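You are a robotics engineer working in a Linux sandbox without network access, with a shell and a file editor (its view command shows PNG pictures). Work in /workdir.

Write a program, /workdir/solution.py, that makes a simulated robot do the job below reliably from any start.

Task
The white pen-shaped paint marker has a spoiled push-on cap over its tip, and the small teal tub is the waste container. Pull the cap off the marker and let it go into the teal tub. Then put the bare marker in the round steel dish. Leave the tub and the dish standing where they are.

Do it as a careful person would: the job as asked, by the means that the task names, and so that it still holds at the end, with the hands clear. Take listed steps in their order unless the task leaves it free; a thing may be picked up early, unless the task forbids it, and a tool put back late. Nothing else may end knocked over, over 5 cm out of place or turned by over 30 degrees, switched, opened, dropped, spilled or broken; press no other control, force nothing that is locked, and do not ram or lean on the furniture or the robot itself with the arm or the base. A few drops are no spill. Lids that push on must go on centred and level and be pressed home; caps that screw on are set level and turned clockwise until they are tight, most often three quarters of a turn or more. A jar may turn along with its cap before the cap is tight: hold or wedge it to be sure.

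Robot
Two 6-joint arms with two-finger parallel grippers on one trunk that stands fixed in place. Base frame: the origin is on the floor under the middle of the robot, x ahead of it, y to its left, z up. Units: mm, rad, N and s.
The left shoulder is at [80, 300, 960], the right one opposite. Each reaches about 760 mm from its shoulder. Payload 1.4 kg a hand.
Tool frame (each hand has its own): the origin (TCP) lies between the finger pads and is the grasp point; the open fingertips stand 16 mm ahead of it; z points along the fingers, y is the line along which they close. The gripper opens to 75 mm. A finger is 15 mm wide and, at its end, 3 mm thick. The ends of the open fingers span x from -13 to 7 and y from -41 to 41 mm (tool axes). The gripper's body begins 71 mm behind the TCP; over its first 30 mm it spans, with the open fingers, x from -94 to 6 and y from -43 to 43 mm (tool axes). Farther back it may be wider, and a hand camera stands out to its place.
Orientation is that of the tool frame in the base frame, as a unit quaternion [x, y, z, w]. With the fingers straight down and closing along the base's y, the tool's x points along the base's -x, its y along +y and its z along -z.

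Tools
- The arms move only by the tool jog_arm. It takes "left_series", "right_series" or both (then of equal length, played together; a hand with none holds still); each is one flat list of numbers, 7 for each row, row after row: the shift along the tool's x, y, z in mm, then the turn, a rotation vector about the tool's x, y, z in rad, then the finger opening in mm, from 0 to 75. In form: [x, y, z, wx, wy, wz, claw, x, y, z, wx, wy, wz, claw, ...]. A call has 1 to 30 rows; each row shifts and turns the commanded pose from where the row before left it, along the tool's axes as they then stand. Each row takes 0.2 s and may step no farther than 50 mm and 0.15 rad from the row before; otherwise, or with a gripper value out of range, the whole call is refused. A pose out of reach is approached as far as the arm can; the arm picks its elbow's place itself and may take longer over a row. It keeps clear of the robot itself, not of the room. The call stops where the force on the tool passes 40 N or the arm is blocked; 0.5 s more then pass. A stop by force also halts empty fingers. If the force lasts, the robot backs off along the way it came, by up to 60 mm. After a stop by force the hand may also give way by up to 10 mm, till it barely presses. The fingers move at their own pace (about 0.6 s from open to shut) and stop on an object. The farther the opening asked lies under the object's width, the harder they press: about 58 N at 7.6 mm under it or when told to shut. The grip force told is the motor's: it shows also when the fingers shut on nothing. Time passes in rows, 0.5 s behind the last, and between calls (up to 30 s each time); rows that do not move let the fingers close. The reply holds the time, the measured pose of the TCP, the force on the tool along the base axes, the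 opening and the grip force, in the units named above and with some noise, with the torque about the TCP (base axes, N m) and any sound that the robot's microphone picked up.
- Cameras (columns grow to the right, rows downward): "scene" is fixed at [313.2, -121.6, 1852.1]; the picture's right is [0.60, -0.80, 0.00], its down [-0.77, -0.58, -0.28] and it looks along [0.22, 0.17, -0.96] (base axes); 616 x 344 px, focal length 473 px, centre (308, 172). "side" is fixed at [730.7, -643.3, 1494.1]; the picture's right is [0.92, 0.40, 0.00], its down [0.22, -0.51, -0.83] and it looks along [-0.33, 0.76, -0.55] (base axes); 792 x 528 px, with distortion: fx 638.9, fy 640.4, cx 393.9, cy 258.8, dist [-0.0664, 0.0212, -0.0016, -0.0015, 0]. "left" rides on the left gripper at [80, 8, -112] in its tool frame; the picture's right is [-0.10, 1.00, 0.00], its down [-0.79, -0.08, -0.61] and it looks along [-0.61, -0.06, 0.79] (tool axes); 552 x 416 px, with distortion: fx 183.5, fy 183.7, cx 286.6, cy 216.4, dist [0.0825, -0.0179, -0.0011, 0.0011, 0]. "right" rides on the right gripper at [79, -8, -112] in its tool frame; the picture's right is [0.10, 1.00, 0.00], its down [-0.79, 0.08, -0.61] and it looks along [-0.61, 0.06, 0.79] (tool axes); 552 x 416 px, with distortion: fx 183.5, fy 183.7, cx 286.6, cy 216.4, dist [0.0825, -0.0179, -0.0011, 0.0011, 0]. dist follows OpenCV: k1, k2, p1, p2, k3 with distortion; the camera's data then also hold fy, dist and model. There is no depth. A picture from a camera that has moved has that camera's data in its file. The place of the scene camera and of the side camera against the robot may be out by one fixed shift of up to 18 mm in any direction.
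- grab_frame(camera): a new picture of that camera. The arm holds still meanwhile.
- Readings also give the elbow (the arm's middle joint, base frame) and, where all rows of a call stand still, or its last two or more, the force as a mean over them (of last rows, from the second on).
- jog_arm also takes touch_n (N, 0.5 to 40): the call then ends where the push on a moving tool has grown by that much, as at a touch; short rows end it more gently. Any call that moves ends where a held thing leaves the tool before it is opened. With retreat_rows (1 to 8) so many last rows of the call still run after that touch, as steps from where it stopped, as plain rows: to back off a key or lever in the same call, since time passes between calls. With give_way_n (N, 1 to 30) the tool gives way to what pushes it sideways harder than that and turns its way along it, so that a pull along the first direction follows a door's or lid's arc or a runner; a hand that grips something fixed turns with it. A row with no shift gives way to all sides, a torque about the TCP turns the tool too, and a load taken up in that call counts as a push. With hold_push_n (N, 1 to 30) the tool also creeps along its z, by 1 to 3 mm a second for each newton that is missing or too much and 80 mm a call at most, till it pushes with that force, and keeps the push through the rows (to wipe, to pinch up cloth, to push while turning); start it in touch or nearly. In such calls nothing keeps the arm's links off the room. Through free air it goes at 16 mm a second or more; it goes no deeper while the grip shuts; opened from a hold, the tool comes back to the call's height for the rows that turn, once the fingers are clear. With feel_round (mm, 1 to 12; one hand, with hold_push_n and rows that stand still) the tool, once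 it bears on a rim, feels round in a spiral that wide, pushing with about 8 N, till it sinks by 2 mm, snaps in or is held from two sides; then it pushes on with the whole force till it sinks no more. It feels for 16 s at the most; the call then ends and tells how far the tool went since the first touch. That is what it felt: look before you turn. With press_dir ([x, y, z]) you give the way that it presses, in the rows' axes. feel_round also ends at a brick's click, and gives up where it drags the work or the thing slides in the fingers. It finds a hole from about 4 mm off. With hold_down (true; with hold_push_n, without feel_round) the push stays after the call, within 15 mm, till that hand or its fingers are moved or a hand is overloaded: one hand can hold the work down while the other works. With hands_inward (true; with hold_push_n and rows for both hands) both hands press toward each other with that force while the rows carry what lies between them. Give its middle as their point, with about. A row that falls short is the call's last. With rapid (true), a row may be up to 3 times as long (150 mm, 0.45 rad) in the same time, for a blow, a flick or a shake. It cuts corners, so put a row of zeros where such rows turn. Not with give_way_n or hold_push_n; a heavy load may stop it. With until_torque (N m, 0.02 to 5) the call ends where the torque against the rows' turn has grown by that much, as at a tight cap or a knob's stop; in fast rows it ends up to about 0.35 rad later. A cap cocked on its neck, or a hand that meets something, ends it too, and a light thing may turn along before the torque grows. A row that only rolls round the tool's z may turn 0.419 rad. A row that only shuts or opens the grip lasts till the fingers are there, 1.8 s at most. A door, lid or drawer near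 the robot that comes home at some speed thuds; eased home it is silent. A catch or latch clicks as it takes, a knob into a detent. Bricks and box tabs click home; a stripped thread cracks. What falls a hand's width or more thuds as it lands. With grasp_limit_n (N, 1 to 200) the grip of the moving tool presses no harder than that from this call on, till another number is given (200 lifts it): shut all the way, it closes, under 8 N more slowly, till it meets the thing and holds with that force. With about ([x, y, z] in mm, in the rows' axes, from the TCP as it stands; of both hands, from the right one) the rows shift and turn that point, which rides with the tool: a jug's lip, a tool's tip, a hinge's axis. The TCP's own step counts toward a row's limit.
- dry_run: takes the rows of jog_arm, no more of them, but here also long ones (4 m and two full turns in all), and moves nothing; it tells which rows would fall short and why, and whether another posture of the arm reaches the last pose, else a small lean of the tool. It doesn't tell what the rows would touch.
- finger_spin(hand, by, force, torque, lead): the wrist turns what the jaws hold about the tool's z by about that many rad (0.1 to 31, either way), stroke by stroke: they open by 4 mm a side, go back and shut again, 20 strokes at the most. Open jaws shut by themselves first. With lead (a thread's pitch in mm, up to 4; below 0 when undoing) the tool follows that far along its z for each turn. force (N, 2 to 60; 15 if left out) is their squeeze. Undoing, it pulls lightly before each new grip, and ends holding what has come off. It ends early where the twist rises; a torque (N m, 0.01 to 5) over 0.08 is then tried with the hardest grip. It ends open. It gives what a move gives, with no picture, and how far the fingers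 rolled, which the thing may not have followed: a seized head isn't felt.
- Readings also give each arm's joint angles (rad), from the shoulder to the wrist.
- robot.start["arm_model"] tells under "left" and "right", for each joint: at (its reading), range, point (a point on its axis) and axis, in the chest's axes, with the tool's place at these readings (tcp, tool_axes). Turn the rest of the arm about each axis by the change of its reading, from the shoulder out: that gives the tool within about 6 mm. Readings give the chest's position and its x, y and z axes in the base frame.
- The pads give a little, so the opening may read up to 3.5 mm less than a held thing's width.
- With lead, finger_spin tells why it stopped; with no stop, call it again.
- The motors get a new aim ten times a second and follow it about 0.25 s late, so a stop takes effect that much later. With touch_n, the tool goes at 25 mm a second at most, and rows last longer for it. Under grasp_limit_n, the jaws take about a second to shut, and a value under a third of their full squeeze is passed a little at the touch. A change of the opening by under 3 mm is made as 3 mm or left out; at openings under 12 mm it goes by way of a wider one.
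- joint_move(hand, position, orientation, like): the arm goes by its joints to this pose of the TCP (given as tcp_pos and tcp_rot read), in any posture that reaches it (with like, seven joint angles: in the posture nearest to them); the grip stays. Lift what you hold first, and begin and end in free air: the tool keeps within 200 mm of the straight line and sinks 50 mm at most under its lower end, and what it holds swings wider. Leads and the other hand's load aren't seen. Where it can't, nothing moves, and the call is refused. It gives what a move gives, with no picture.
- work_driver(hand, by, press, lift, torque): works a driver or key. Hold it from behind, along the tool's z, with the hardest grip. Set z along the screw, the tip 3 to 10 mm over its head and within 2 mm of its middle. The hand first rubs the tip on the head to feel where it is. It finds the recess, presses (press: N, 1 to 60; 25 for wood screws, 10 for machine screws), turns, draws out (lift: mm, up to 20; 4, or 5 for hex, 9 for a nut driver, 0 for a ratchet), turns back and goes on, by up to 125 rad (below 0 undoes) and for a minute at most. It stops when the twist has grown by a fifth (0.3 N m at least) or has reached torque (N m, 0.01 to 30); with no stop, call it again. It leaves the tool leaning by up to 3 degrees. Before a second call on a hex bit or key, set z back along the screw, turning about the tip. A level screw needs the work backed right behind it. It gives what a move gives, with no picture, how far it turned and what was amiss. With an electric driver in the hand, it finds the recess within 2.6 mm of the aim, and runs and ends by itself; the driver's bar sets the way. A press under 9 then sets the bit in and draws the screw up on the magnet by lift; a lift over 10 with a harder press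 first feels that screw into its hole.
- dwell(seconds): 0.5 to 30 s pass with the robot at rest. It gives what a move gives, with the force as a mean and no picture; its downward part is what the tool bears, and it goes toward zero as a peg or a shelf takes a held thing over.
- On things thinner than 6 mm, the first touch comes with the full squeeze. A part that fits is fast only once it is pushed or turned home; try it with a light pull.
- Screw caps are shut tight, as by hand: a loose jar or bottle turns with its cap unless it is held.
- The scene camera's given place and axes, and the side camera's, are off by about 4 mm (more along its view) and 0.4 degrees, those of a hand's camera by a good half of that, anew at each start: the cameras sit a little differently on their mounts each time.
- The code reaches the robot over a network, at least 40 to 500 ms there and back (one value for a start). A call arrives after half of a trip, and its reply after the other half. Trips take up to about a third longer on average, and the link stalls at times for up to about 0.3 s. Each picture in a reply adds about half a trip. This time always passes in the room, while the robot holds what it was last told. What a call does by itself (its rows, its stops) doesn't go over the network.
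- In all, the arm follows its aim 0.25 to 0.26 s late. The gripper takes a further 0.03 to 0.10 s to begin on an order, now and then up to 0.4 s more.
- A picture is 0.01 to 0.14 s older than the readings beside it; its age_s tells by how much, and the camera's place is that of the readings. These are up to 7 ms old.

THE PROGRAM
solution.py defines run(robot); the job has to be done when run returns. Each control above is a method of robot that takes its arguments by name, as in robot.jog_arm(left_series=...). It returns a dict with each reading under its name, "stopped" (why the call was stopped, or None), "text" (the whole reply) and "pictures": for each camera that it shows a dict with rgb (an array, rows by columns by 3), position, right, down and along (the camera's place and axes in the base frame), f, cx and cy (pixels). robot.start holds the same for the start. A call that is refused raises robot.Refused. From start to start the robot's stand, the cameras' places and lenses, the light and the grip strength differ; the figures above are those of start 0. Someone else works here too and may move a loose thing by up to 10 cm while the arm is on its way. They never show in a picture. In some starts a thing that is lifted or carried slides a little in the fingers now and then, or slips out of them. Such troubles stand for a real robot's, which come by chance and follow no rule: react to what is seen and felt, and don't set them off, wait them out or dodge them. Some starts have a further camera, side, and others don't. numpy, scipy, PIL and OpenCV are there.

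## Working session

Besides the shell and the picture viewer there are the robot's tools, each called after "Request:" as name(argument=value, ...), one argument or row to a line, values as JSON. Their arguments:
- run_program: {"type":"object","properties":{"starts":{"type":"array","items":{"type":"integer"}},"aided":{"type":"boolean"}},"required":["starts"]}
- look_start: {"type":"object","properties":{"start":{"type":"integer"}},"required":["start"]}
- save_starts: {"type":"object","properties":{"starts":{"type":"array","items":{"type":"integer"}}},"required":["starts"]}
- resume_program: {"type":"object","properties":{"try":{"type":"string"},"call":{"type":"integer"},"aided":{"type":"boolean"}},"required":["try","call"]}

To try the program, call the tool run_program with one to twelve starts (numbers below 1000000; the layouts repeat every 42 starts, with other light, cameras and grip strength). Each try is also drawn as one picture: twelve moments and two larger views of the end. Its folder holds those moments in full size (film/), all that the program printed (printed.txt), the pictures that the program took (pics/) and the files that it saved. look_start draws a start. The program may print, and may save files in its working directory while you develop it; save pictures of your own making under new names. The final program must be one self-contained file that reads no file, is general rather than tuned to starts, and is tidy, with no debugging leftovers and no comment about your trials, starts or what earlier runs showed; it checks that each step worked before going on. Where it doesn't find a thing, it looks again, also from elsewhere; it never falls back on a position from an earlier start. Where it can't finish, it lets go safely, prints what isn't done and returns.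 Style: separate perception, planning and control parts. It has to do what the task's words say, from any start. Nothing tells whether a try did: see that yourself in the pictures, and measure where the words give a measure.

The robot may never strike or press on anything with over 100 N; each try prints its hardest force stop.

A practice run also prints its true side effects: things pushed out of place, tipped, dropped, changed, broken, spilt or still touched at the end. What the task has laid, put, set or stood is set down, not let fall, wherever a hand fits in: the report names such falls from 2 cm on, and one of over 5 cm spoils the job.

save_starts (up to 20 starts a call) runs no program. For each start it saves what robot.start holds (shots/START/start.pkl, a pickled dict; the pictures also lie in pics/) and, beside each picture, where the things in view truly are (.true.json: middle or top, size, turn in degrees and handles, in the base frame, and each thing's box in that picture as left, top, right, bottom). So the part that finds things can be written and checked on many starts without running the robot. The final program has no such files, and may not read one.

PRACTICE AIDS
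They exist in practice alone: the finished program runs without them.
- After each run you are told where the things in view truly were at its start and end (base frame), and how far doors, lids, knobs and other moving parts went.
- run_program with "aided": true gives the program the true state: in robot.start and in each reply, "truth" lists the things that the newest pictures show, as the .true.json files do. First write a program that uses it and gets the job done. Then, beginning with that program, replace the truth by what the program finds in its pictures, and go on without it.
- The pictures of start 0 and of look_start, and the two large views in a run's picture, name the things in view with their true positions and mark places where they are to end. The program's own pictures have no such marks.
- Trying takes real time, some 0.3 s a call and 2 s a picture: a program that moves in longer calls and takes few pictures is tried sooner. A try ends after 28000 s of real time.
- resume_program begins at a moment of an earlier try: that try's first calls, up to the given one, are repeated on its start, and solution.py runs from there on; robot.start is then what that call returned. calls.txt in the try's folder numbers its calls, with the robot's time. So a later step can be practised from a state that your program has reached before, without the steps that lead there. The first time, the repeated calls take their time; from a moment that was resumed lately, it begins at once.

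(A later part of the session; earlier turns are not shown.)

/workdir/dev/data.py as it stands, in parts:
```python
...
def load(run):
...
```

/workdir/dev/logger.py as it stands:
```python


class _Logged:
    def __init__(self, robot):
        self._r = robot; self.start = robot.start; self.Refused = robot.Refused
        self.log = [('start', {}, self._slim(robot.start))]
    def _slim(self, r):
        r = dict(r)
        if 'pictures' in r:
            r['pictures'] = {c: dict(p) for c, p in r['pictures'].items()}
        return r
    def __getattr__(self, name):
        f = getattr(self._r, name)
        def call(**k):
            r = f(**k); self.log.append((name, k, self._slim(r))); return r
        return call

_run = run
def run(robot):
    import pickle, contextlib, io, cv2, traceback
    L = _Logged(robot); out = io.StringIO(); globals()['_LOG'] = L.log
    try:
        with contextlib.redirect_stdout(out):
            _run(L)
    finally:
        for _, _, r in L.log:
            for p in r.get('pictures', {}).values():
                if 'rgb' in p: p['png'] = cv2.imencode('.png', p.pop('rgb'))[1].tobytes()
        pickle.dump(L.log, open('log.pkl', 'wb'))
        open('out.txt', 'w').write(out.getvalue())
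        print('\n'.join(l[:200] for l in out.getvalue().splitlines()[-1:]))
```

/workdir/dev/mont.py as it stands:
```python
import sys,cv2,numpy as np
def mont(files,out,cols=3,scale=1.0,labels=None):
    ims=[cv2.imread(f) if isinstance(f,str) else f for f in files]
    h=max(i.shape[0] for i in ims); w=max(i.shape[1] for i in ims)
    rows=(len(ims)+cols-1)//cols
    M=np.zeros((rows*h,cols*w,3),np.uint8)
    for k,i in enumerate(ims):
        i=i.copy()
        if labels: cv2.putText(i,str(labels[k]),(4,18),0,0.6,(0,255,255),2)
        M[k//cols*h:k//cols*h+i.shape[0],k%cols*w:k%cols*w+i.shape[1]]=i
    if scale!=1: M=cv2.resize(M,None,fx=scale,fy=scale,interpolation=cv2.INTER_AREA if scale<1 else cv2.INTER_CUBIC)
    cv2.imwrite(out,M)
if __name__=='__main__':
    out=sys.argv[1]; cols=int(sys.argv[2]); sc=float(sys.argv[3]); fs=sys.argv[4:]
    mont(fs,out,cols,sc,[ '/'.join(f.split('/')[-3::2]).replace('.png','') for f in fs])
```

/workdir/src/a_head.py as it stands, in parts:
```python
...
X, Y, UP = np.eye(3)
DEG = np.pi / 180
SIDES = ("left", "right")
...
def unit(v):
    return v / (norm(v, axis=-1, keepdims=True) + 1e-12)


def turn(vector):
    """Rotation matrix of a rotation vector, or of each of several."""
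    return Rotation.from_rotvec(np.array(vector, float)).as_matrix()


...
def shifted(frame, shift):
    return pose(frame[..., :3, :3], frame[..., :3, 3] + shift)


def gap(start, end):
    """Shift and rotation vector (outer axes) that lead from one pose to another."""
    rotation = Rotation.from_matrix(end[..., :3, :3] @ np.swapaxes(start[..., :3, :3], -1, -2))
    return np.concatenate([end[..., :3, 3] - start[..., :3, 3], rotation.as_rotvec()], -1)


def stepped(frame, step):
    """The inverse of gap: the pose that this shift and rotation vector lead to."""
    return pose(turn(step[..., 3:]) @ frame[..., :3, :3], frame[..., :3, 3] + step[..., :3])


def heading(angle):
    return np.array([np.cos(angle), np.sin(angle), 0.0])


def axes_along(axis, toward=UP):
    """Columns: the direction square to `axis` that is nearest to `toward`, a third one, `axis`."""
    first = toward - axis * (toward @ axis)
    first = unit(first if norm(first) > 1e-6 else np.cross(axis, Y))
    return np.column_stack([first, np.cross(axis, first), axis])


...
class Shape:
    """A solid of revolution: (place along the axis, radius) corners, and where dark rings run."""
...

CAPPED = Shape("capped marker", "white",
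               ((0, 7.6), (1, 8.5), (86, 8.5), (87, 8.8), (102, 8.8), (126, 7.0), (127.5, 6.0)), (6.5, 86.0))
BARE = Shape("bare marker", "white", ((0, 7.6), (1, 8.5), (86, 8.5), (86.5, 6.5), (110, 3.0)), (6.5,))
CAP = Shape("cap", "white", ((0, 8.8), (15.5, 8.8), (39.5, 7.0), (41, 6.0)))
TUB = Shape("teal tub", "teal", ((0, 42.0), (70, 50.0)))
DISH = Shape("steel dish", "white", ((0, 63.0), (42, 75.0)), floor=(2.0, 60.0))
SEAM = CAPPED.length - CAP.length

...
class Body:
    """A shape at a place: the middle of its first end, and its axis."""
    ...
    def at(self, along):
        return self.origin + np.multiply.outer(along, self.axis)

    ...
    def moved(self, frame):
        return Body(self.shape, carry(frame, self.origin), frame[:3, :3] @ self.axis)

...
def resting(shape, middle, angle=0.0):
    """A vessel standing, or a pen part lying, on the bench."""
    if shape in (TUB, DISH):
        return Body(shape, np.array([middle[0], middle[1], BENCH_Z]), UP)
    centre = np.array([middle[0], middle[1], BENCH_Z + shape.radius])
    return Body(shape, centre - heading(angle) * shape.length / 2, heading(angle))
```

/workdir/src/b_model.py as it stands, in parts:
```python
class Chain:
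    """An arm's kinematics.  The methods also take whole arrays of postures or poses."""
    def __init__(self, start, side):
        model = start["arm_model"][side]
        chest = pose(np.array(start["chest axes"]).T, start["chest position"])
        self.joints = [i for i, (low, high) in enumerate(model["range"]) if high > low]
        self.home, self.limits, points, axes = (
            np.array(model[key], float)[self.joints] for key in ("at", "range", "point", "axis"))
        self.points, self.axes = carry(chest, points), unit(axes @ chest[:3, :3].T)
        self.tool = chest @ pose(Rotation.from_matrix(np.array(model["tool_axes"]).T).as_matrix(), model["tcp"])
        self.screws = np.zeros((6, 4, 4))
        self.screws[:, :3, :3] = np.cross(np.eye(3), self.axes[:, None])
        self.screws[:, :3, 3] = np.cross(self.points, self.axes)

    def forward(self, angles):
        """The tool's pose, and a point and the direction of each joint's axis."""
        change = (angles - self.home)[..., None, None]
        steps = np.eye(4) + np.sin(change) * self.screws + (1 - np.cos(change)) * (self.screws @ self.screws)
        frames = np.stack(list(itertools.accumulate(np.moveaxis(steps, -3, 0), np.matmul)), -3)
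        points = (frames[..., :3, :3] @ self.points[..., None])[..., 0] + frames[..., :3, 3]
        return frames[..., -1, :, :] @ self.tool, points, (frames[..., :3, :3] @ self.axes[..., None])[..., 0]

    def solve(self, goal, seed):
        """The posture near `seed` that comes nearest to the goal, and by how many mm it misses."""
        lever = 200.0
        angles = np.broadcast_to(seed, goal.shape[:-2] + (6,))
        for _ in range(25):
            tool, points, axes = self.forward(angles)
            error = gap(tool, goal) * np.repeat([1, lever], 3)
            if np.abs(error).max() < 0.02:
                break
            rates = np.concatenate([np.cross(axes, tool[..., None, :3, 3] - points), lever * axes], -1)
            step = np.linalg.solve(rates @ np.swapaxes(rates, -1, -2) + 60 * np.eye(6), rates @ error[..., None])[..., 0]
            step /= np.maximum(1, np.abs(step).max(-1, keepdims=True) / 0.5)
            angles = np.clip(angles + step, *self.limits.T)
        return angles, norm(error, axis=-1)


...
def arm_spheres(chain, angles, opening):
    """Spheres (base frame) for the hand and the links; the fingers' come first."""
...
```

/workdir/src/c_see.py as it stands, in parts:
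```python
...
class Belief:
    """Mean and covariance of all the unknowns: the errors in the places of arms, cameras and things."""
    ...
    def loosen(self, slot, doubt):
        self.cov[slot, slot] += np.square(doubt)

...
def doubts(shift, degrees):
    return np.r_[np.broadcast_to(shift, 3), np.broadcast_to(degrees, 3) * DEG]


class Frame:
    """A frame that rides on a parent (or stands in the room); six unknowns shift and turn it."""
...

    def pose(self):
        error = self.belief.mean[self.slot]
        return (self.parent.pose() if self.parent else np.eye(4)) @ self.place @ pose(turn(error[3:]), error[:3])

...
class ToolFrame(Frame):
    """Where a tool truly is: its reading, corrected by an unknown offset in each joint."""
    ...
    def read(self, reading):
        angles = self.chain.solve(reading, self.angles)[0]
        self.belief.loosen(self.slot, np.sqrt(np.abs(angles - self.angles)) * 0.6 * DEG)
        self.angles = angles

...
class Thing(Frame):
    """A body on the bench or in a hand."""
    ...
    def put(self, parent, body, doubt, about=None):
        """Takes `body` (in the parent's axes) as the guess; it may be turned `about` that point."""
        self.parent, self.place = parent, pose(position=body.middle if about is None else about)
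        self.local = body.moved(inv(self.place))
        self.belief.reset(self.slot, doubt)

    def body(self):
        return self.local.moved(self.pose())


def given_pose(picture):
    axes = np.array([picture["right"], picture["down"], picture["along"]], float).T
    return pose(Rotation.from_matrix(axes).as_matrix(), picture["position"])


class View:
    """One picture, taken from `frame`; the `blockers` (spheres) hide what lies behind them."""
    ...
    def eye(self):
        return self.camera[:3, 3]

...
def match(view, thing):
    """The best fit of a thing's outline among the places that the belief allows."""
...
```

```bash
cd /workdir; python - <<'E'
s=open('src/a_head.py').read()
a=s.index('CAPPED = Shape'); b=s.index('SEAM =')
s=s[:a]+'''CAPPED = Shape("capped marker", "white",
               ((0, 8.6), (85, 8.6), (86.5, 8.9), (106, 8.9), (126.5, 7.0), (128, 6.0)), (6.5, 85.0))
BARE = Shape("bare marker", "white", ((0, 8.6), (85, 8.6), (86, 6.5), (110, 3.0)), (6.5,))
CAP = Shape("cap", "white", ((0, 8.9), (19, 8.9), (39.5, 7.0), (41, 6.0)))
TUB = Shape("teal tub", "teal", ((0, 41.1), (70, 50.0)))
DISH = Shape("steel dish", "white", ((0, 63.0), (41.3, 75.3)), floor=(12.0, 63.0))
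'''+s[b:]
open('src/a_head.py','w').write(s)
s=open('src/b_model.py').read()
s=s.replace('''        self.screws = np.zeros((6, 4, 4))''','''        upper, fore = unit(np.diff(self.points[1:4], axis=0))
        self.limits[2, 0] = self.home[2] - np.arccos(upper @ fore) + 0.1   # the elbow stays bent
        self.screws = np.zeros((6, 4, 4))''')
s=s.replace('''    def solve(self, goal, seed):
        """The posture near `seed` that comes nearest to the goal, and by how many mm it misses."""''','''    def solve(self, goal, seed, offsets=0.0, margin=0.0):
        """The posture near `seed` that comes nearest to the goal, and by how many mm it misses."""''')
s=s.replace("tool, points, axes = self.forward(angles)\n            error","tool, points, axes = self.forward(angles + offsets)\n            error")
s=s.replace("np.clip(angles + step, *self.limits.T)","np.clip(angles + step, self.limits[:, 0] + margin, self.limits[:, 1] - margin)")
open('src/b_model.py','w').write(s)
s=open('src/c_see.py').read()
s=s.replace('''    def pose(self):
        return self.parent.pose() @ self.chain.forward(self.angles + self.offsets)[0]
''','''    def pose(self, angles=None):
        return self.parent.pose() @ self.chain.forward((self.angles if angles is None else angles) + self.offsets)[0]

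    def posture_for(self, goal, seed=None, margin=0.05):
        """The joint readings that bring the tool truly to the goal, and by how many mm they miss it."""
        return self.chain.solve(inv(self.parent.pose()) @ goal, self.angles if seed is None else seed, self.offsets, margin)
''')
s=s.replace("angles = self.chain.solve(reading, self.angles)[0]","angles = self.chain.solve(reading, self.angles, margin=-0.1)[0]")
open('src/c_see.py','w').write(s)
E
cat > src/e_move.py <<'E'


# ======================================================================================
# Control
# ======================================================================================

def reading_of(reply, side):
    return pose(Rotation.from_quat(reply[side + "_tcp_rot"]).as_matrix(), reply[side + "_tcp_pos"])


class Arm:
    def __init__(self, robot, side, belief):
        self.robot, self.side = robot, side
        self.chain = Chain(robot.start, side)
        self.tool = ToolFrame(belief, self.chain)
        mount = inv(reading_of(robot.start, side)) @ given_pose(robot.start["pictures"][side])
        self.camera = Frame(belief, self.tool, mount, doubts(1.5, 0.2))
        self.read(robot.start)
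        self.aim, self.opening = self.tool.angles, 75.0

    def read(self, reply):
        self.tool.read(reading_of(reply, self.side))
        self.width = reply[self.side + "_gripper_width"]

    def pose(self):
        return self.tool.pose()

    def spheres(self, angles=None, opening=None):
        angles = self.tool.angles if angles is None else angles
        return arm_spheres(self.chain, angles + self.tool.offsets, self.width if opening is None else opening)

    def rows_for(self, aims):
        poses = self.chain.forward(np.vstack([self.aim, aims]))[0]
        steps = inv(poses[:-1]) @ poses[1:]
        return np.column_stack([gap(np.eye(4), steps), np.full(len(aims), self.opening)])

    def line_to(self, goal, count):
        """Aims that carry the tool straight to the goal, if it trails them as it does now."""
        start = self.pose()
        poses = stepped(start, np.outer(np.arange(1, count + 1) / count, gap(start, goal)))
        postures = self.tool.posture_for(poses, margin=0.0)[0] + self.aim - self.tool.angles
        return np.clip(postures, *self.chain.limits.T)


class Rig:
    """Both arms; every reply keeps the readings of both up to date."""

    def __init__(self, robot, belief):
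        self.robot = robot
        self.arms = {side: Arm(robot, side, belief) for side in SIDES}

    def jog(self, aims):
        """Sends the arms through their lists of aims (joint angles), one row each."""
        for first in range(0, len(next(iter(aims.values()))), 30):
            part = {arm: postures[first:first + 30] for arm, postures in aims.items()}
            reply = self.robot.jog_arm(**{arm.side + "_series": arm.rows_for(postures).ravel().tolist()
                                          for arm, postures in part.items()})
            for arm in self.arms.values():
                arm.read(reply)
            fell_short = reply["stopped"] or "out of reach" in reply["text"]
            for arm, postures in part.items():
                arm.aim = arm.tool.angles if fell_short else postures[-1]
            self.reply = reply
            if reply["stopped"]:
                print("stopped", reply["stopped"])
                return

    def swing(self, arm, angles, pace=30.0):
        """Moves joint by joint, at up to `pace` mm a row."""
        steps = arm.rows_for(np.linspace(arm.aim, angles, 21)[1:])
        count = 20 * max(norm(steps[:, :3], axis=1).max() / pace, norm(steps[:, 3:6], axis=1).max() / 0.11)
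        self.jog({arm: np.linspace(arm.aim, angles, int(count) + 2)[1:]})

    def slide(self, arm, goal, pace=10.0):
        step = gap(arm.pose(), goal)
        self.jog({arm: arm.line_to(goal, int(max(norm(step[:3]) / pace, norm(step[3:]) / 0.08)) + 1)})

    def settle(self, arm, goal, within=2.0, tries=4):
        """Slides to the goal and makes up for the arm's lag; tells how many mm it is left off."""
        for _ in range(tries):
            self.slide(arm, goal)
            miss = norm(gap(arm.pose(), goal)[:3])
            if miss < within:
                break
        return miss

    def grip(self, arm, opening):
        arm.opening = opening
        self.jog({arm: arm.aim[None]})
E
cat > dev/exp3.py <<'E'

def run(robot):
    np.set_printoptions(precision=1,suppress=True,linewidth=200)
    bel=Belief(); rig=Rig(robot,bel); L,R=rig.arms['left'],rig.arms['right']
    bench=Frame(bel); th={n:Thing(bel) for n in ('tub','dish','marker')}
    T={t['name']:t for t in robot.start['truth']}
    th['tub'].put(bench,resting(TUB,T['teal wash tub']['centre']),doubts([1,1,0],0))
    th['dish'].put(bench,resting(DISH,T['steel parts dish']['centre']),doubts([1,1,0],0))
    an=np.radians(T['paint marker']['yaw']+90)
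    th['marker'].put(bench,resting(CAPPED,T['paint marker']['centre']+9*heading(an),an),doubts([1,1,0],[0,0,1]))
    def tr(r,tag):
        for t in r.get('truth',[]): T[t['name']]=t
        print('   T',tag,[(T[n]['centre'],T[n]['tilt']) for n in ('paint marker','marker cap')])
    def look(arm,names):
        r=robot.grab_frame(camera=arm.side); p=r['pictures'][arm.side]
        arm.tool.read(given_pose(p)@inv(arm.camera.place))
        v=View(p,arm.camera,np.vstack([L.spheres(),R.spheres()])); out=''
        for n in names:
            m=match(v,th[n]); ok=m.support>0.5 and m.visible>0.3
            out+=f' {n} {m.support:.2f} v{m.visible:.2f} s{m.surprise:4.1f}'+(' ' if ok else '!')
            if ok: bel.mean,bel.cov=m.mean,m.cov
        b=th['marker'].body(); print('look',arm.side,out,b.at(55),b.at(107.5)); tr(r,'')
    def tool(head,tilt,roll=0): return turn(UP*head)@turn(-Y*tilt)@np.diag([-1.,1,-1])@turn(UP*roll)
    def frame(z,x): return np.array([x,np.cross(z,x),z]).T
    def go(arm,g):
        q,e=arm.tool.posture_for(g); 
        if e>1: print('MISS',e)
        rig.swing(arm,q)
    def st(tag,arm):
        r=rig.reply; s=arm.side; print(tag,s,'t',r['t'],arm.pose()[:3,3],'F',r[s+'_ft_force'],'w',arm.width)
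    R.opening=L.opening=45
    go(R,pose(tool(0,10*DEG),[400,-300,1050]))
    def grasp():
        b=th['marker'].body(); g=b.at(35); h=np.arctan2(b.axis[1],b.axis[0])
        for t in range(36,60,2):
            G=pose(tool(h,t*DEG),g+UP*9)
            if R.tool.posture_for(shifted(G,UP*40),margin=0.15)[1]<0.5: break
        return G,t
    G,t=grasp(); go(R,shifted(G,np.array([-80,0,130.]))); look(R,th)
    G,t=grasp(); print('tilt',t,rig.settle(R,shifted(G,UP*40),3)); look(R,th)
    G,t=grasp(); print(rig.settle(R,shifted(G,UP*10),1.5)); look(R,th)
    G,t=grasp(); rig.slide(R,shifted(G,-UP*10),5); st('down',R); print(gap(R.pose(),G)[:3])
    rig.grip(R,0); st('shut',R)
    mk=th['marker']; mk.put(R.tool,mk.body().moved(inv(R.pose())),doubts([3,1,3],[1,8,1]),np.zeros(3))
    rig.slide(R,shifted(R.pose(),np.array([-15,0,55.]))); look(R,th)
    rig.slide(R,shifted(R.pose(),np.array([-50,0,70.])),20); look(R,th)
    tub=th['tub'].body().origin
    el=20*DEG; a=unit(np.array([0.1,np.cos(el),np.sin(el)]))
    n0=unit(np.array([-1.,0,0])+a*a[0]); n1=np.cross(n0,a); n1*=np.sign(n1[2]); n=n0*np.cos(0.6)+n1*np.sin(0.6)
    b=mk.body().moved(inv(R.pose())); inhand=pose(axes_along(b.axis,-UP),b.at(107))
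    C=np.array([tub[0]-110,-30,1050.])
    go(R,pose(axes_along(a,n),C)@inv(inhand))
    go(L,pose(tool(0,10*DEG),[400,300,1080]))
    def take(back):
        b=mk.body(); ph=45*DEG; nn=axes_along(b.axis,n)[:,0]
        Rl=frame(-np.sin(ph)*b.axis-np.cos(ph)*nn,-np.cos(ph)*b.axis+np.sin(ph)*nn)
        return pose(Rl,b.at(103)-Rl[:,2]*back+Rl[:,0]*3)
    bel.loosen(mk.slot,doubts([2,0,2],[0,10,0]))
    go(L,take(130)); look(L,th)
    print(rig.settle(L,take(45),3)); look(L,th)
    print(rig.settle(L,take(0),2)); look(L,['tub'])
    rig.grip(L,0); st('shut',L); look(L,['tub'])
    a=mk.body().axis; p0=L.pose()[:3,3]-R.pose()[:3,3]
    for k in range(10):
        rig.jog({L:L.line_to(shifted(L.pose(),a*8),2),R:R.line_to(shifted(R.pose(),-a*8),2)})
        sep=(L.pose()[:3,3]-R.pose()[:3,3]-p0); r=rig.reply
        print('pull',k,sep@a,sep-a*(sep@a),'F %.1f %.1f'%(r['left_ft_force']@a,r['right_ft_force']@a),L.width,R.width)
        if sep@a>45: break
    look(L,['tub']); look(R,['tub'])
    for c in ('scene','side'): tr(robot.grab_frame(camera=c),c)
    mk.local=Body(BARE,mk.local.origin,mk.local.axis)
    go(R,shifted(R.pose(),np.array([0,-150,30.])))
    best=None
    for z in (1000,1020,1040,1060):
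      for tl in range(40,90,4):
        G=pose(tool(np.arctan2(tub[1]-300,tub[0]-60),tl*DEG,50*DEG),tub*[1,1,0]+UP*z-unit(tub*[1,1,0]-[60,300,0])*10)
        q,e=L.tool.posture_for(G); S=L.spheres(q)
        if e<1 and (S[:,2]-S[:,3]).min()>980 and best is None: best=G; print('drop',z,tl)
    go(L,shifted(best,np.array([-40,20,60.]))); look(L,['tub','dish']); print(rig.settle(L,best,4)); look(L,['tub'])
    rig.grip(L,45); look(L,['tub']); go(L,shifted(best,np.array([-60,30,80.]))); look(L,['tub']); go(L,pose(tool(0,10*DEG),[380,330,1080]))
    dish=th['dish'].body().origin; b=mk.body().moved(inv(R.pose())); inhand=pose(axes_along(b.axis,-UP),b.middle); best=None
    for pitch in (0,4,8,12):
      for roll in (0,20,-20,40,-40):
        for h in (40,50,30,60,70):
            a=heading(h*DEG)*np.cos(pitch*DEG)+UP*np.sin(pitch*DEG)
            G=pose(axes_along(a)@turn(UP*roll*DEG),dish+UP*(20+55*a[2]))@inv(inhand)
            if best is None and R.tool.posture_for(shifted(G,UP*30),margin=0.1)[1]<1: best=G; print('place',pitch,roll,h)
    go(R,shifted(best,np.array([-60,-50,130.]))); look(R,['tub','dish'])
    print(rig.settle(R,shifted(best,np.array([-10,-10,50.])),4)); look(R,['tub','dish'])
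    print(rig.settle(R,shifted(best,UP*10),3)); look(R,['dish'])
    rig.slide(R,shifted(best,-UP*10),5); st('down',R); look(R,['dish'])
    rig.grip(R,32); look(R,['dish'])
    rig.slide(R,shifted(R.pose(),np.array([-20,-20,80.]))); look(R,['dish']); go(R,pose(tool(0,10*DEG),[380,-300,1080]))
    for c in ('scene','side'): tr(robot.grab_frame(camera=c),c)
E
cat src/*.py dev/exp3.py dev/logger.py > solution.py
```

```text
(no output)
```

Request:
run_program(
  starts=[16],
  aided=true,
)

```text
start 16: the program crashed; ended at 48 s after 37 calls; force stops 0; side effects: paint marker is still touched; paint marker/cap is still touched; picture: runs/009_start16/film.png
truly, at the start (base frame, mm): paint marker middle [665.0, -153.0, 909.0], turned -88.0 degrees; steel parts dish middle [610.0, 110.0, 921.0], turned -90.0 degrees; red screwdriver middle [640.0, -300.0, 906.0], turned -90.0 degrees; marker cap middle [717.0, -151.0, 909.0], turned -88.0 degrees; teal wash tub middle [670.0, -50.0, 935.0], turned -90.0 degrees
truly, at the end (base frame, mm): paint marker middle [558.0, -249.0, 1038.0], turned -9.0 degrees; steel parts dish middle [610.0, 110.0, 921.0], turned -90.0 degrees; marker cap middle [572.0, -3.0, 1051.0], turned -4.0 degrees; red screwdriver middle [640.0, -300.0, 906.0], turned -90.0 degrees; teal wash tub middle [670.0, -50.0, 935.0], turned -90.0 degrees; empty grease tub middle [872.0, -74.0, 974.0], turned -30.0 degrees; empty grease tub middle [872.0, -74.0, 965.0], turned -60.0 degrees; empty grease tub middle [872.0, -74.0, 956.0], turned -90.0 degrees; counting scale tare button middle [834.0, -505.0, 919.0], slid to -0.0 (shut 0.0, open 2.0); small ring spanner middle [944.0, -18.0, 903.0], turned 82.0 degrees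; rubber grommet middle [962.0, 77.0, 924.0], turned -91.0 degrees; counting scale middle [920.0, -450.0, 909.0], turned -90.0 degrees; socket case lid middle [934.0, 188.0, 911.0], turned -15.0 degrees; fuse set box middle [865.0, 40.0, 715.0], turned -93.0 degrees
truly, parts that move: counting scale tare button slides from 0 (shut) to 2 (open) mm: -0 at the start, -0 to -0 on the way, -0 at the end
   T side [([559.0, -102.0, 1019.0], 69), ([572.0, -3.0, 1051.0], 67)]
Traceback (most recent call last):
  File "solution.py", line 721, in run
    _run(L)
    ~~~~^^^
  File "solution.py", line 682, in run
    go(L,shifted(best,np.array([-40,20,60.]))); look(L,['tub','dish']); print(rig.settle(L,best,4)); look(L,['tub'])
         ~~~~~~~^^^^^^^^^^^^^^^^^^^^^^^^^^^^^
  File "solution.py", line 47, in shifted
    return pose(frame[..., :3, :3], frame[..., :3, 3] + shift)
                ~~~~~^^^^^^^^^^^^^
TypeError: 'NoneType' object is not subscriptable
```

```bash
cd /workdir; cat runs/009_start16/out.txt; ls runs/009_start16/pics/*.png | tail -9; P=$(ls runs/009_start16/pics/*.png | tail -7); python dev/mont.py dev/m1.png 3 0.62 $(echo $P | cut -d' ' -f1,2,3,4,5,7)
```

```text
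MISS 3.1126258077378455
look right  tub 1.00 v1.00 s 0.2  dish 0.83 v0.60 s 1.9  marker 0.96 v1.00 s 1.2  [ 664.6 -153.   908.9] [ 717.1 -151.2  908.9]
   T  [([665.0, -153.0, 909.0], 90), ([717.0, -151.0, 909.0], 90)]
tilt 40 0.9581928122868049
look right  tub 0.99 v0.88 s 1.8  dish 0.82 v0.19 s 0.6! marker 0.99 v1.00 s 3.5  [ 664.3 -152.9  908.9] [ 716.8 -151.4  908.9]
   T  [([665.0, -153.0, 909.0], 90), ([717.0, -151.0, 909.0], 90)]
2.6215032631370967
look right  tub 1.00 v0.77 s 6.3  dish 0.81 v0.17 s 0.3! marker 1.00 v1.00 s 2.3  [ 664.2 -152.8  908.9] [ 716.7 -151.2  908.9]
   T  [([665.0, -153.0, 909.0], 90), ([717.0, -151.0, 909.0], 90)]
down right t 16.2 [ 645.1 -155.7  912.1] F [-4.7, -0.6, -0.1] w 44.9
[-0.9  2.3  5.8]
shut right t 17.5 [ 645.4 -154.6  912.7] F [4.7, 0.0, 0.6] w 16.2
look right  tub 1.00 v1.00 s 2.2  dish 0.94 v0.33 s 0.5  marker 1.00 v0.63 s 1.6  [ 644.4 -155.2  950.1] [ 696.8 -153.4  948.7]
   T  [([648.0, -155.0, 949.0], 91), ([700.0, -153.0, 949.0], 91)]
look right  tub 0.99 v1.00 s 1.2  dish 0.74 v0.52 s 0.5  marker 1.00 v0.63 s 0.6  [ 593.1 -152.4 1026.3] [ 645.5 -150.3 1025.1]
   T  [([597.0, -153.0, 1025.0], 91), ([650.0, -150.0, 1025.0], 91)]
MISS 59.355480324463926
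look left  tub 0.93 v1.00 s 0.9  dish 0.95 v0.48 s 1.0  marker 0.84 v0.68 s 1.4  [ 560.1  -77.2 1025.6] [ 569.1  -27.7 1040.8]
   T  [([561.0, -76.0, 1026.0], 70), ([567.0, -26.0, 1044.0], 70)]
1.7735358201216258
look left  tub 0.91 v0.88 s 0.8  dish 0.93 v0.41 s 1.3  marker 0.78 v0.77 s 2.4  [ 561.6  -75.7 1025.5] [ 566.1  -26.7 1043.7]
   T  [([561.0, -76.0, 1026.0], 70), ([567.0, -26.0, 1044.0], 70)]
1.3375473858029927
look left  tub 0.72 v0.88 s 0.2  [ 561.6  -75.8 1025.6] [ 566.   -26.7 1043.8]
   T  [([561.0, -76.0, 1026.0], 70), ([566.0, -26.0, 1044.0], 70)]
shut left t 40.0 [ 563.2  -32.2 1042.7] F [-0.6, 1.7, 0.8] w 17.4
look left  tub 0.76 v0.71 s 0.2  [ 562.   -75.9 1027.3] [ 566.6  -26.9 1045.6]
   T  [([562.0, -76.0, 1027.0], 70), ([567.0, -27.0, 1046.0], 70)]
pull 0 5.8272781134677105 [-0.5  0.5 -1.2] F -0.6 4.5 17.4 16.2
pull 1 7.1361053794530855 [-0.9  0.5 -1. ] F -4.1 2.9 17.4 16.2
pull 2 8.775748132843797 [-2.   0.6 -1.1] F -5.2 7.1 17.4 16.2
pull 3 55.29132191649943 [ 2.8  1.6 -4.9] F -1.1 0.2 17.4 16.2
look left  tub 0.87 v0.83 s 0.4  [ 559.  -103.3 1018.5] [ 563.2  -54.4 1037.2]
   T  [([559.0, -102.0, 1019.0], 69), ([572.0, -3.0, 1051.0], 67)]
look right  tub 1.00 v1.00 s 0.2  [ 558.5 -103.  1018.9] [ 562.7  -54.2 1037.6]
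   T  [([559.0, -102.0, 1019.0], 69), ([572.0, -3.0, 1051.0], 67)]
   T scene [([559.0, -102.0, 1019.0], 69), ([572.0, -3.0, 1051.0], 67)]
   T side [([559.0, -102.0, 1019.0], 69), ([572.0, -3.0, 1051.0], 67)]
runs/009_start16/pics/020_right.png
runs/009_start16/pics/026_left.png
runs/009_start16/pics/029_left.png
runs/009_start16/pics/032_left.png
runs/009_start16/pics/034_left.png
runs/009_start16/pics/040_left.png
runs/009_start16/pics/041_right.png
runs/009_start16/pics/042_scene.png
runs/009_start16/pics/043_side.png
```

View /workdir/dev/m1.png

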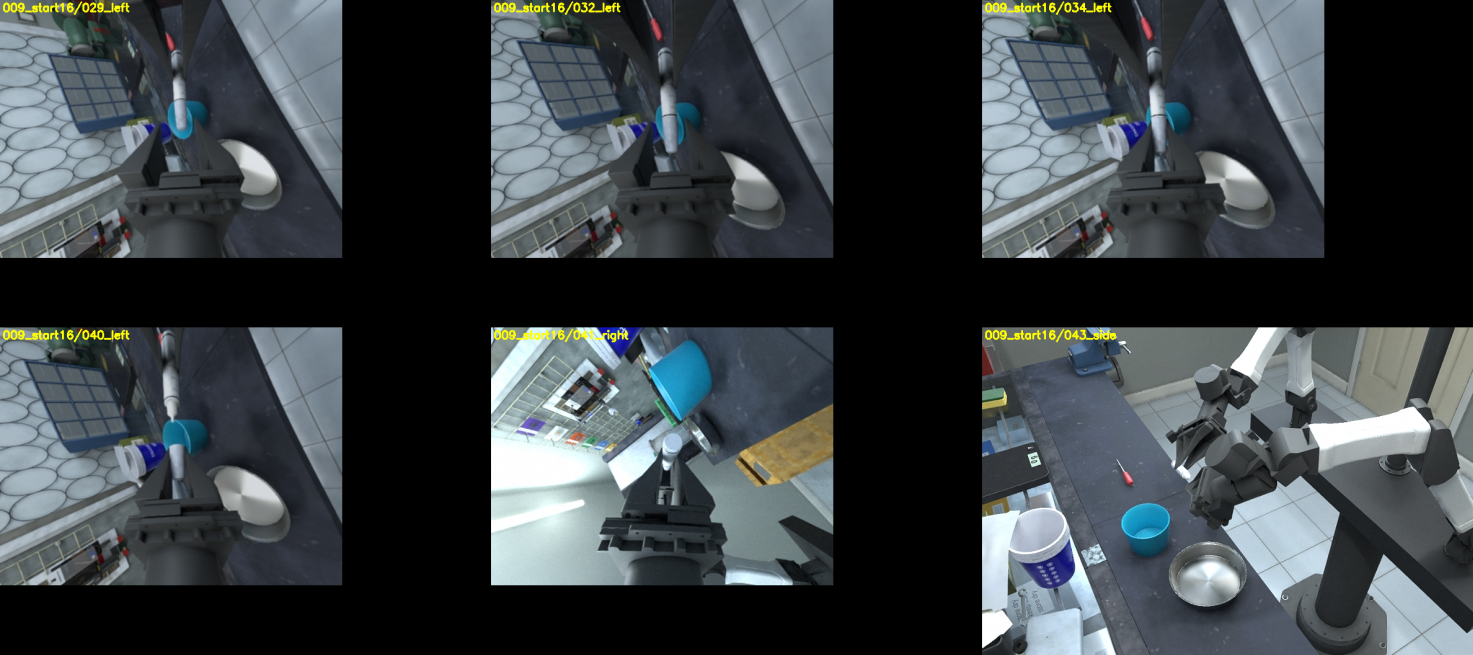

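```bash
cd /workdir; sed -i 's/S=L.spheres(q)$/S=L.spheres(q)[:-14]/; s/pose(tool(0,10\*DEG),\[400,300,1080\])/pose(tool(0,30*DEG),[400,300,1080])/; s/pose(tool(0,10\*DEG),\[380,/pose(tool(0,30*DEG),[380,/g; s/pose(tool(0,10\*DEG),\[400,-300,1050\])/pose(tool(0,20*DEG),[400,-300,1050])/' dev/exp3.py; cat src/*.py dev/exp3.py dev/logger.py > solution.py
python - <<'E'
import cv2,numpy as np
a=cv2.imread('runs/009_start16/pics/040_left.png')[0:280,225:335]; b=cv2.imread('runs/009_start16/pics/032_left.png')[0:280,225:335]; c=cv2.imread('runs/009_start16/pics/041_right.png')[130:270,262:317]
cv2.imwrite('dev/m1.png',np.hstack([cv2.resize(i,(330,840),interpolation=cv2.INTER_CUBIC) for i in (a,b,c)]))
E
```

```text
(no output)
```

View /workdir/dev/m1.png

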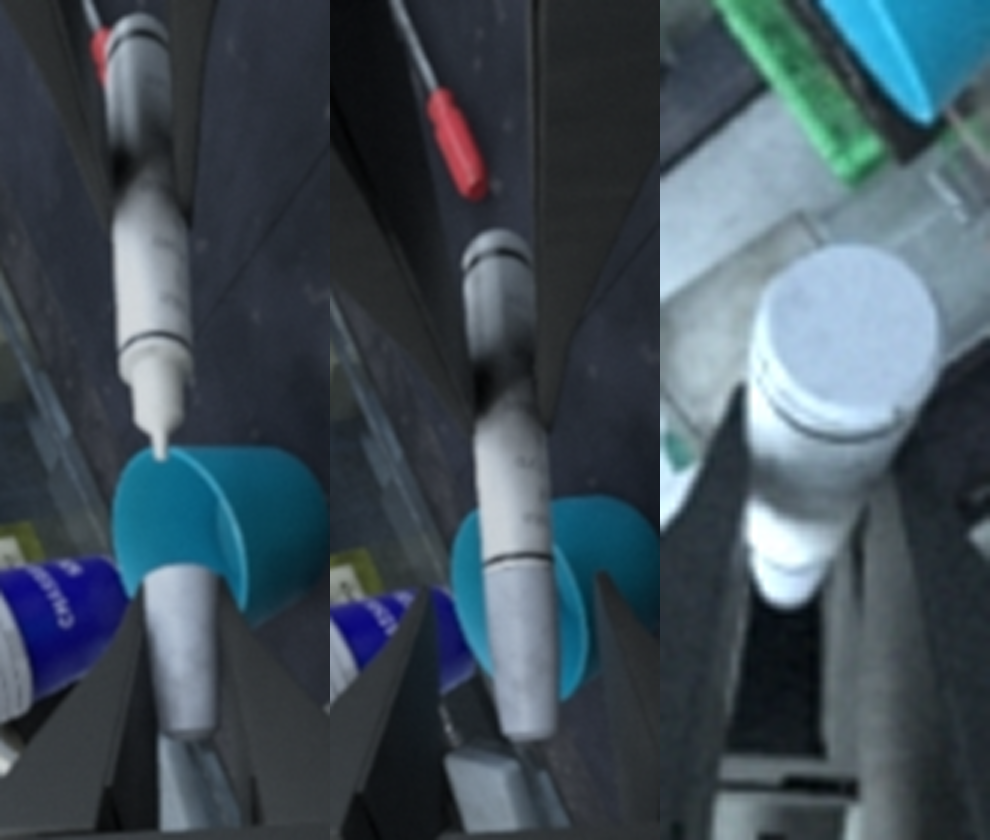

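Request:
run_program(
  starts=[16,0],
  aided=true,
)

```text
start 16: the program ran to its end; ended at 89 s after 65 calls; force stops 0; side effects: none; picture: runs/010_start16/film.png
truly, at the start (base frame, mm): paint marker middle [665.0, -153.0, 909.0], turned -88.0 degrees; steel parts dish middle [610.0, 110.0, 921.0], turned -90.0 degrees; red screwdriver middle [640.0, -300.0, 906.0], turned -90.0 degrees; marker cap middle [717.0, -151.0, 909.0], turned -88.0 degrees; teal wash tub middle [670.0, -50.0, 935.0], turned -90.0 degrees
truly, at the end (base frame, mm): paint marker middle [614.0, 107.0, 923.0], turned -21.0 degrees; steel parts dish middle [600.0, 109.0, 921.0], turned -85.0 degrees; red screwdriver middle [640.0, -300.0, 906.0], turned -90.0 degrees; teal wash tub middle [670.0, -50.0, 935.0], turned -90.0 degrees; marker cap middle [689.0, -55.0, 913.0], turned 131.0 degrees
truly, parts that move: counting scale tare button slides from 0 (shut) to 2 (open) mm: -0 at the start, -0 to -0 on the way, -0 at the end
   T side [([614.0, 107.0, 923.0], 90), ([689.0, -55.0, 913.0], 90)]

start 0: the program ran to its end; ended at 87 s after 61 calls; force stops 0; side effects: none; picture: runs/010_start0/film.png
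truly, at the start (base frame, mm): paint marker middle [615.0, -153.0, 909.0], turned -88.0 degrees; steel parts dish middle [560.0, 110.0, 921.0], turned -90.0 degrees; red screwdriver middle [590.0, -300.0, 906.0], turned -90.0 degrees; marker cap middle [667.0, -151.0, 909.0], turned -88.0 degrees; teal wash tub middle [620.0, -50.0, 935.0], turned -90.0 degrees; counting scale tare button middle [784.0, -505.0, 919.0], slid to -0.0 (shut 0.0, open 2.0)
truly, at the end (base frame, mm): paint marker middle [569.0, 112.0, 923.0], turned -25.0 degrees; steel parts dish middle [559.0, 110.0, 921.0], turned -89.0 degrees; red screwdriver middle [590.0, -300.0, 906.0], turned -90.0 degrees; teal wash tub middle [620.0, -50.0, 935.0], turned -90.0 degrees; marker cap middle [620.0, -40.0, 924.0], turned -135.0 degrees
truly, parts that move: counting scale tare button slides from 0 (shut) to 2 (open) mm: -0 at the start, -0 to -0 on the way, -0 at the end
   T side [([569.0, 112.0, 923.0], 90), ([620.0, -40.0, 924.0], 0)]
```

```bash
cd /workdir; grep -v '^look' runs/010_start16/out.txt | tail -26; grep -v '^look' runs/010_start0/out.txt | grep -v '  T'; python - <<'E'
import pickle
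for r in ('runs/010_start16','runs/010_start0'):
  last=None
  for i,(n,k,x) in enumerate(pickle.load(open(r+'/log.pkl','rb'))):
    for t in x.get('truth',[]):
        if t['name']=='steel parts dish' and t['centre']!=last: print(i,t['centre']); last=t['centre']
    tl=[l for l in x['text'].splitlines() if not any(l.startswith(p) for p in ('t:','left_','right_','chest','left joints','right joints'))]
    if n=='jog_arm' and tl: print(i,tl)
E
```

```text
pull 0 6.0637974021855845 [ 0.1  0.5 -1.4] F -0.2 4.4 17.4 16.2
pull 1 7.831999011870175 [-0.8  0.6 -1.3] F -3.5 5.3 17.4 16.2
pull 2 34.68280434305196 [ 4.1  2.1 -6.6] F 0.1 1.0 17.4 16.2
pull 3 52.84405481300848 [ 4.8  1.3 -4.8] F -1.6 1.3 17.4 16.2
   T  [([558.0, -103.0, 1015.0], 69), ([573.0, -9.0, 1046.0], 69)]
   T  [([558.0, -103.0, 1015.0], 69), ([573.0, -9.0, 1046.0], 69)]
   T scene [([558.0, -103.0, 1015.0], 69), ([573.0, -9.0, 1046.0], 69)]
   T side [([558.0, -103.0, 1015.0], 69), ([573.0, -9.0, 1046.0], 69)]
drop 1000 60
   T  [([559.0, -252.0, 1035.0], 69), ([620.0, -24.0, 1069.0], 41)]
1.8341648632905385
   T  [([559.0, -252.0, 1035.0], 69), ([654.0, -48.0, 1004.0], 41)]
   T  [([559.0, -252.0, 1036.0], 69), ([689.0, -53.0, 913.0], 90)]
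   T  [([559.0, -252.0, 1036.0], 69), ([689.0, -55.0, 913.0], 90)]
place 0 -40 60
   T  [([551.0, 58.0, 1053.0], 90), ([689.0, -55.0, 913.0], 90)]
1.230799905981221
   T  [([601.0, 103.0, 971.0], 90), ([689.0, -55.0, 913.0], 90)]
0.876652331976442
   T  [([612.0, 113.0, 931.0], 90), ([689.0, -55.0, 913.0], 90)]
down right t 79.7 [605.5 102.2 933.2] F [6.2, 6.7, 6.1] w 16.2
   T  [([620.0, 118.0, 931.0], 87), ([689.0, -55.0, 913.0], 90)]
   T  [([623.0, 110.0, 924.0], 89), ([689.0, -55.0, 913.0], 90)]
   T  [([614.0, 107.0, 923.0], 90), ([689.0, -55.0, 913.0], 90)]
   T scene [([614.0, 107.0, 923.0], 90), ([689.0, -55.0, 913.0], 90)]
   T side [([614.0, 107.0, 923.0], 90), ([689.0, -55.0, 913.0], 90)]
tilt 36 1.6410920918598164
1.6363304193079116
down right t 15.1 [ 595.3 -153.6  914.2] F [-0.7, -0.2, 0.5] w 44.9
[-0.4  0.2  3.7]
shut right t 16.2 [ 595.5 -153.6  912.8] F [-4.8, -1.4, 0.8] w 16.1
1.3413175858235917
1.4179335677281675
shut left t 39.2 [ 518.4  -31.7 1048.5] F [-3.7, 2.0, -0.9] w 17.4
pull 0 4.71232584928679 [ 0.2  0.4 -1.3] F -1.0 4.6 17.4 16.1
pull 1 6.049321227108079 [-1.6  0.4 -0.6] F -4.4 6.3 17.4 16.1
pull 2 22.79103834668163 [ 0.5  1.  -3. ] F -1.9 2.3 17.2 16.1
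pull 3 51.011323362479104 [ 4.5  0.5 -2.7] F -1.4 3.1 17.2 16.1
drop 1000 52
3.2174392898920554
place 0 -40 60
1.3052083016488445
2.4563314989722844
down right t 76.9 [550.6 101.9 932.7] F [1.2, 2.5, 4.3] w 16.1
0 [610.0, 110.0, 921.0]
31 ['heard: pop']
59 [609.0, 110.0, 922.0]
61 [600.0, 109.0, 921.0]
0 [560.0, 110.0, 921.0]
30 ['heard: pop']
55 [560.0, 109.0, 921.0]
57 [559.0, 110.0, 921.0]
```

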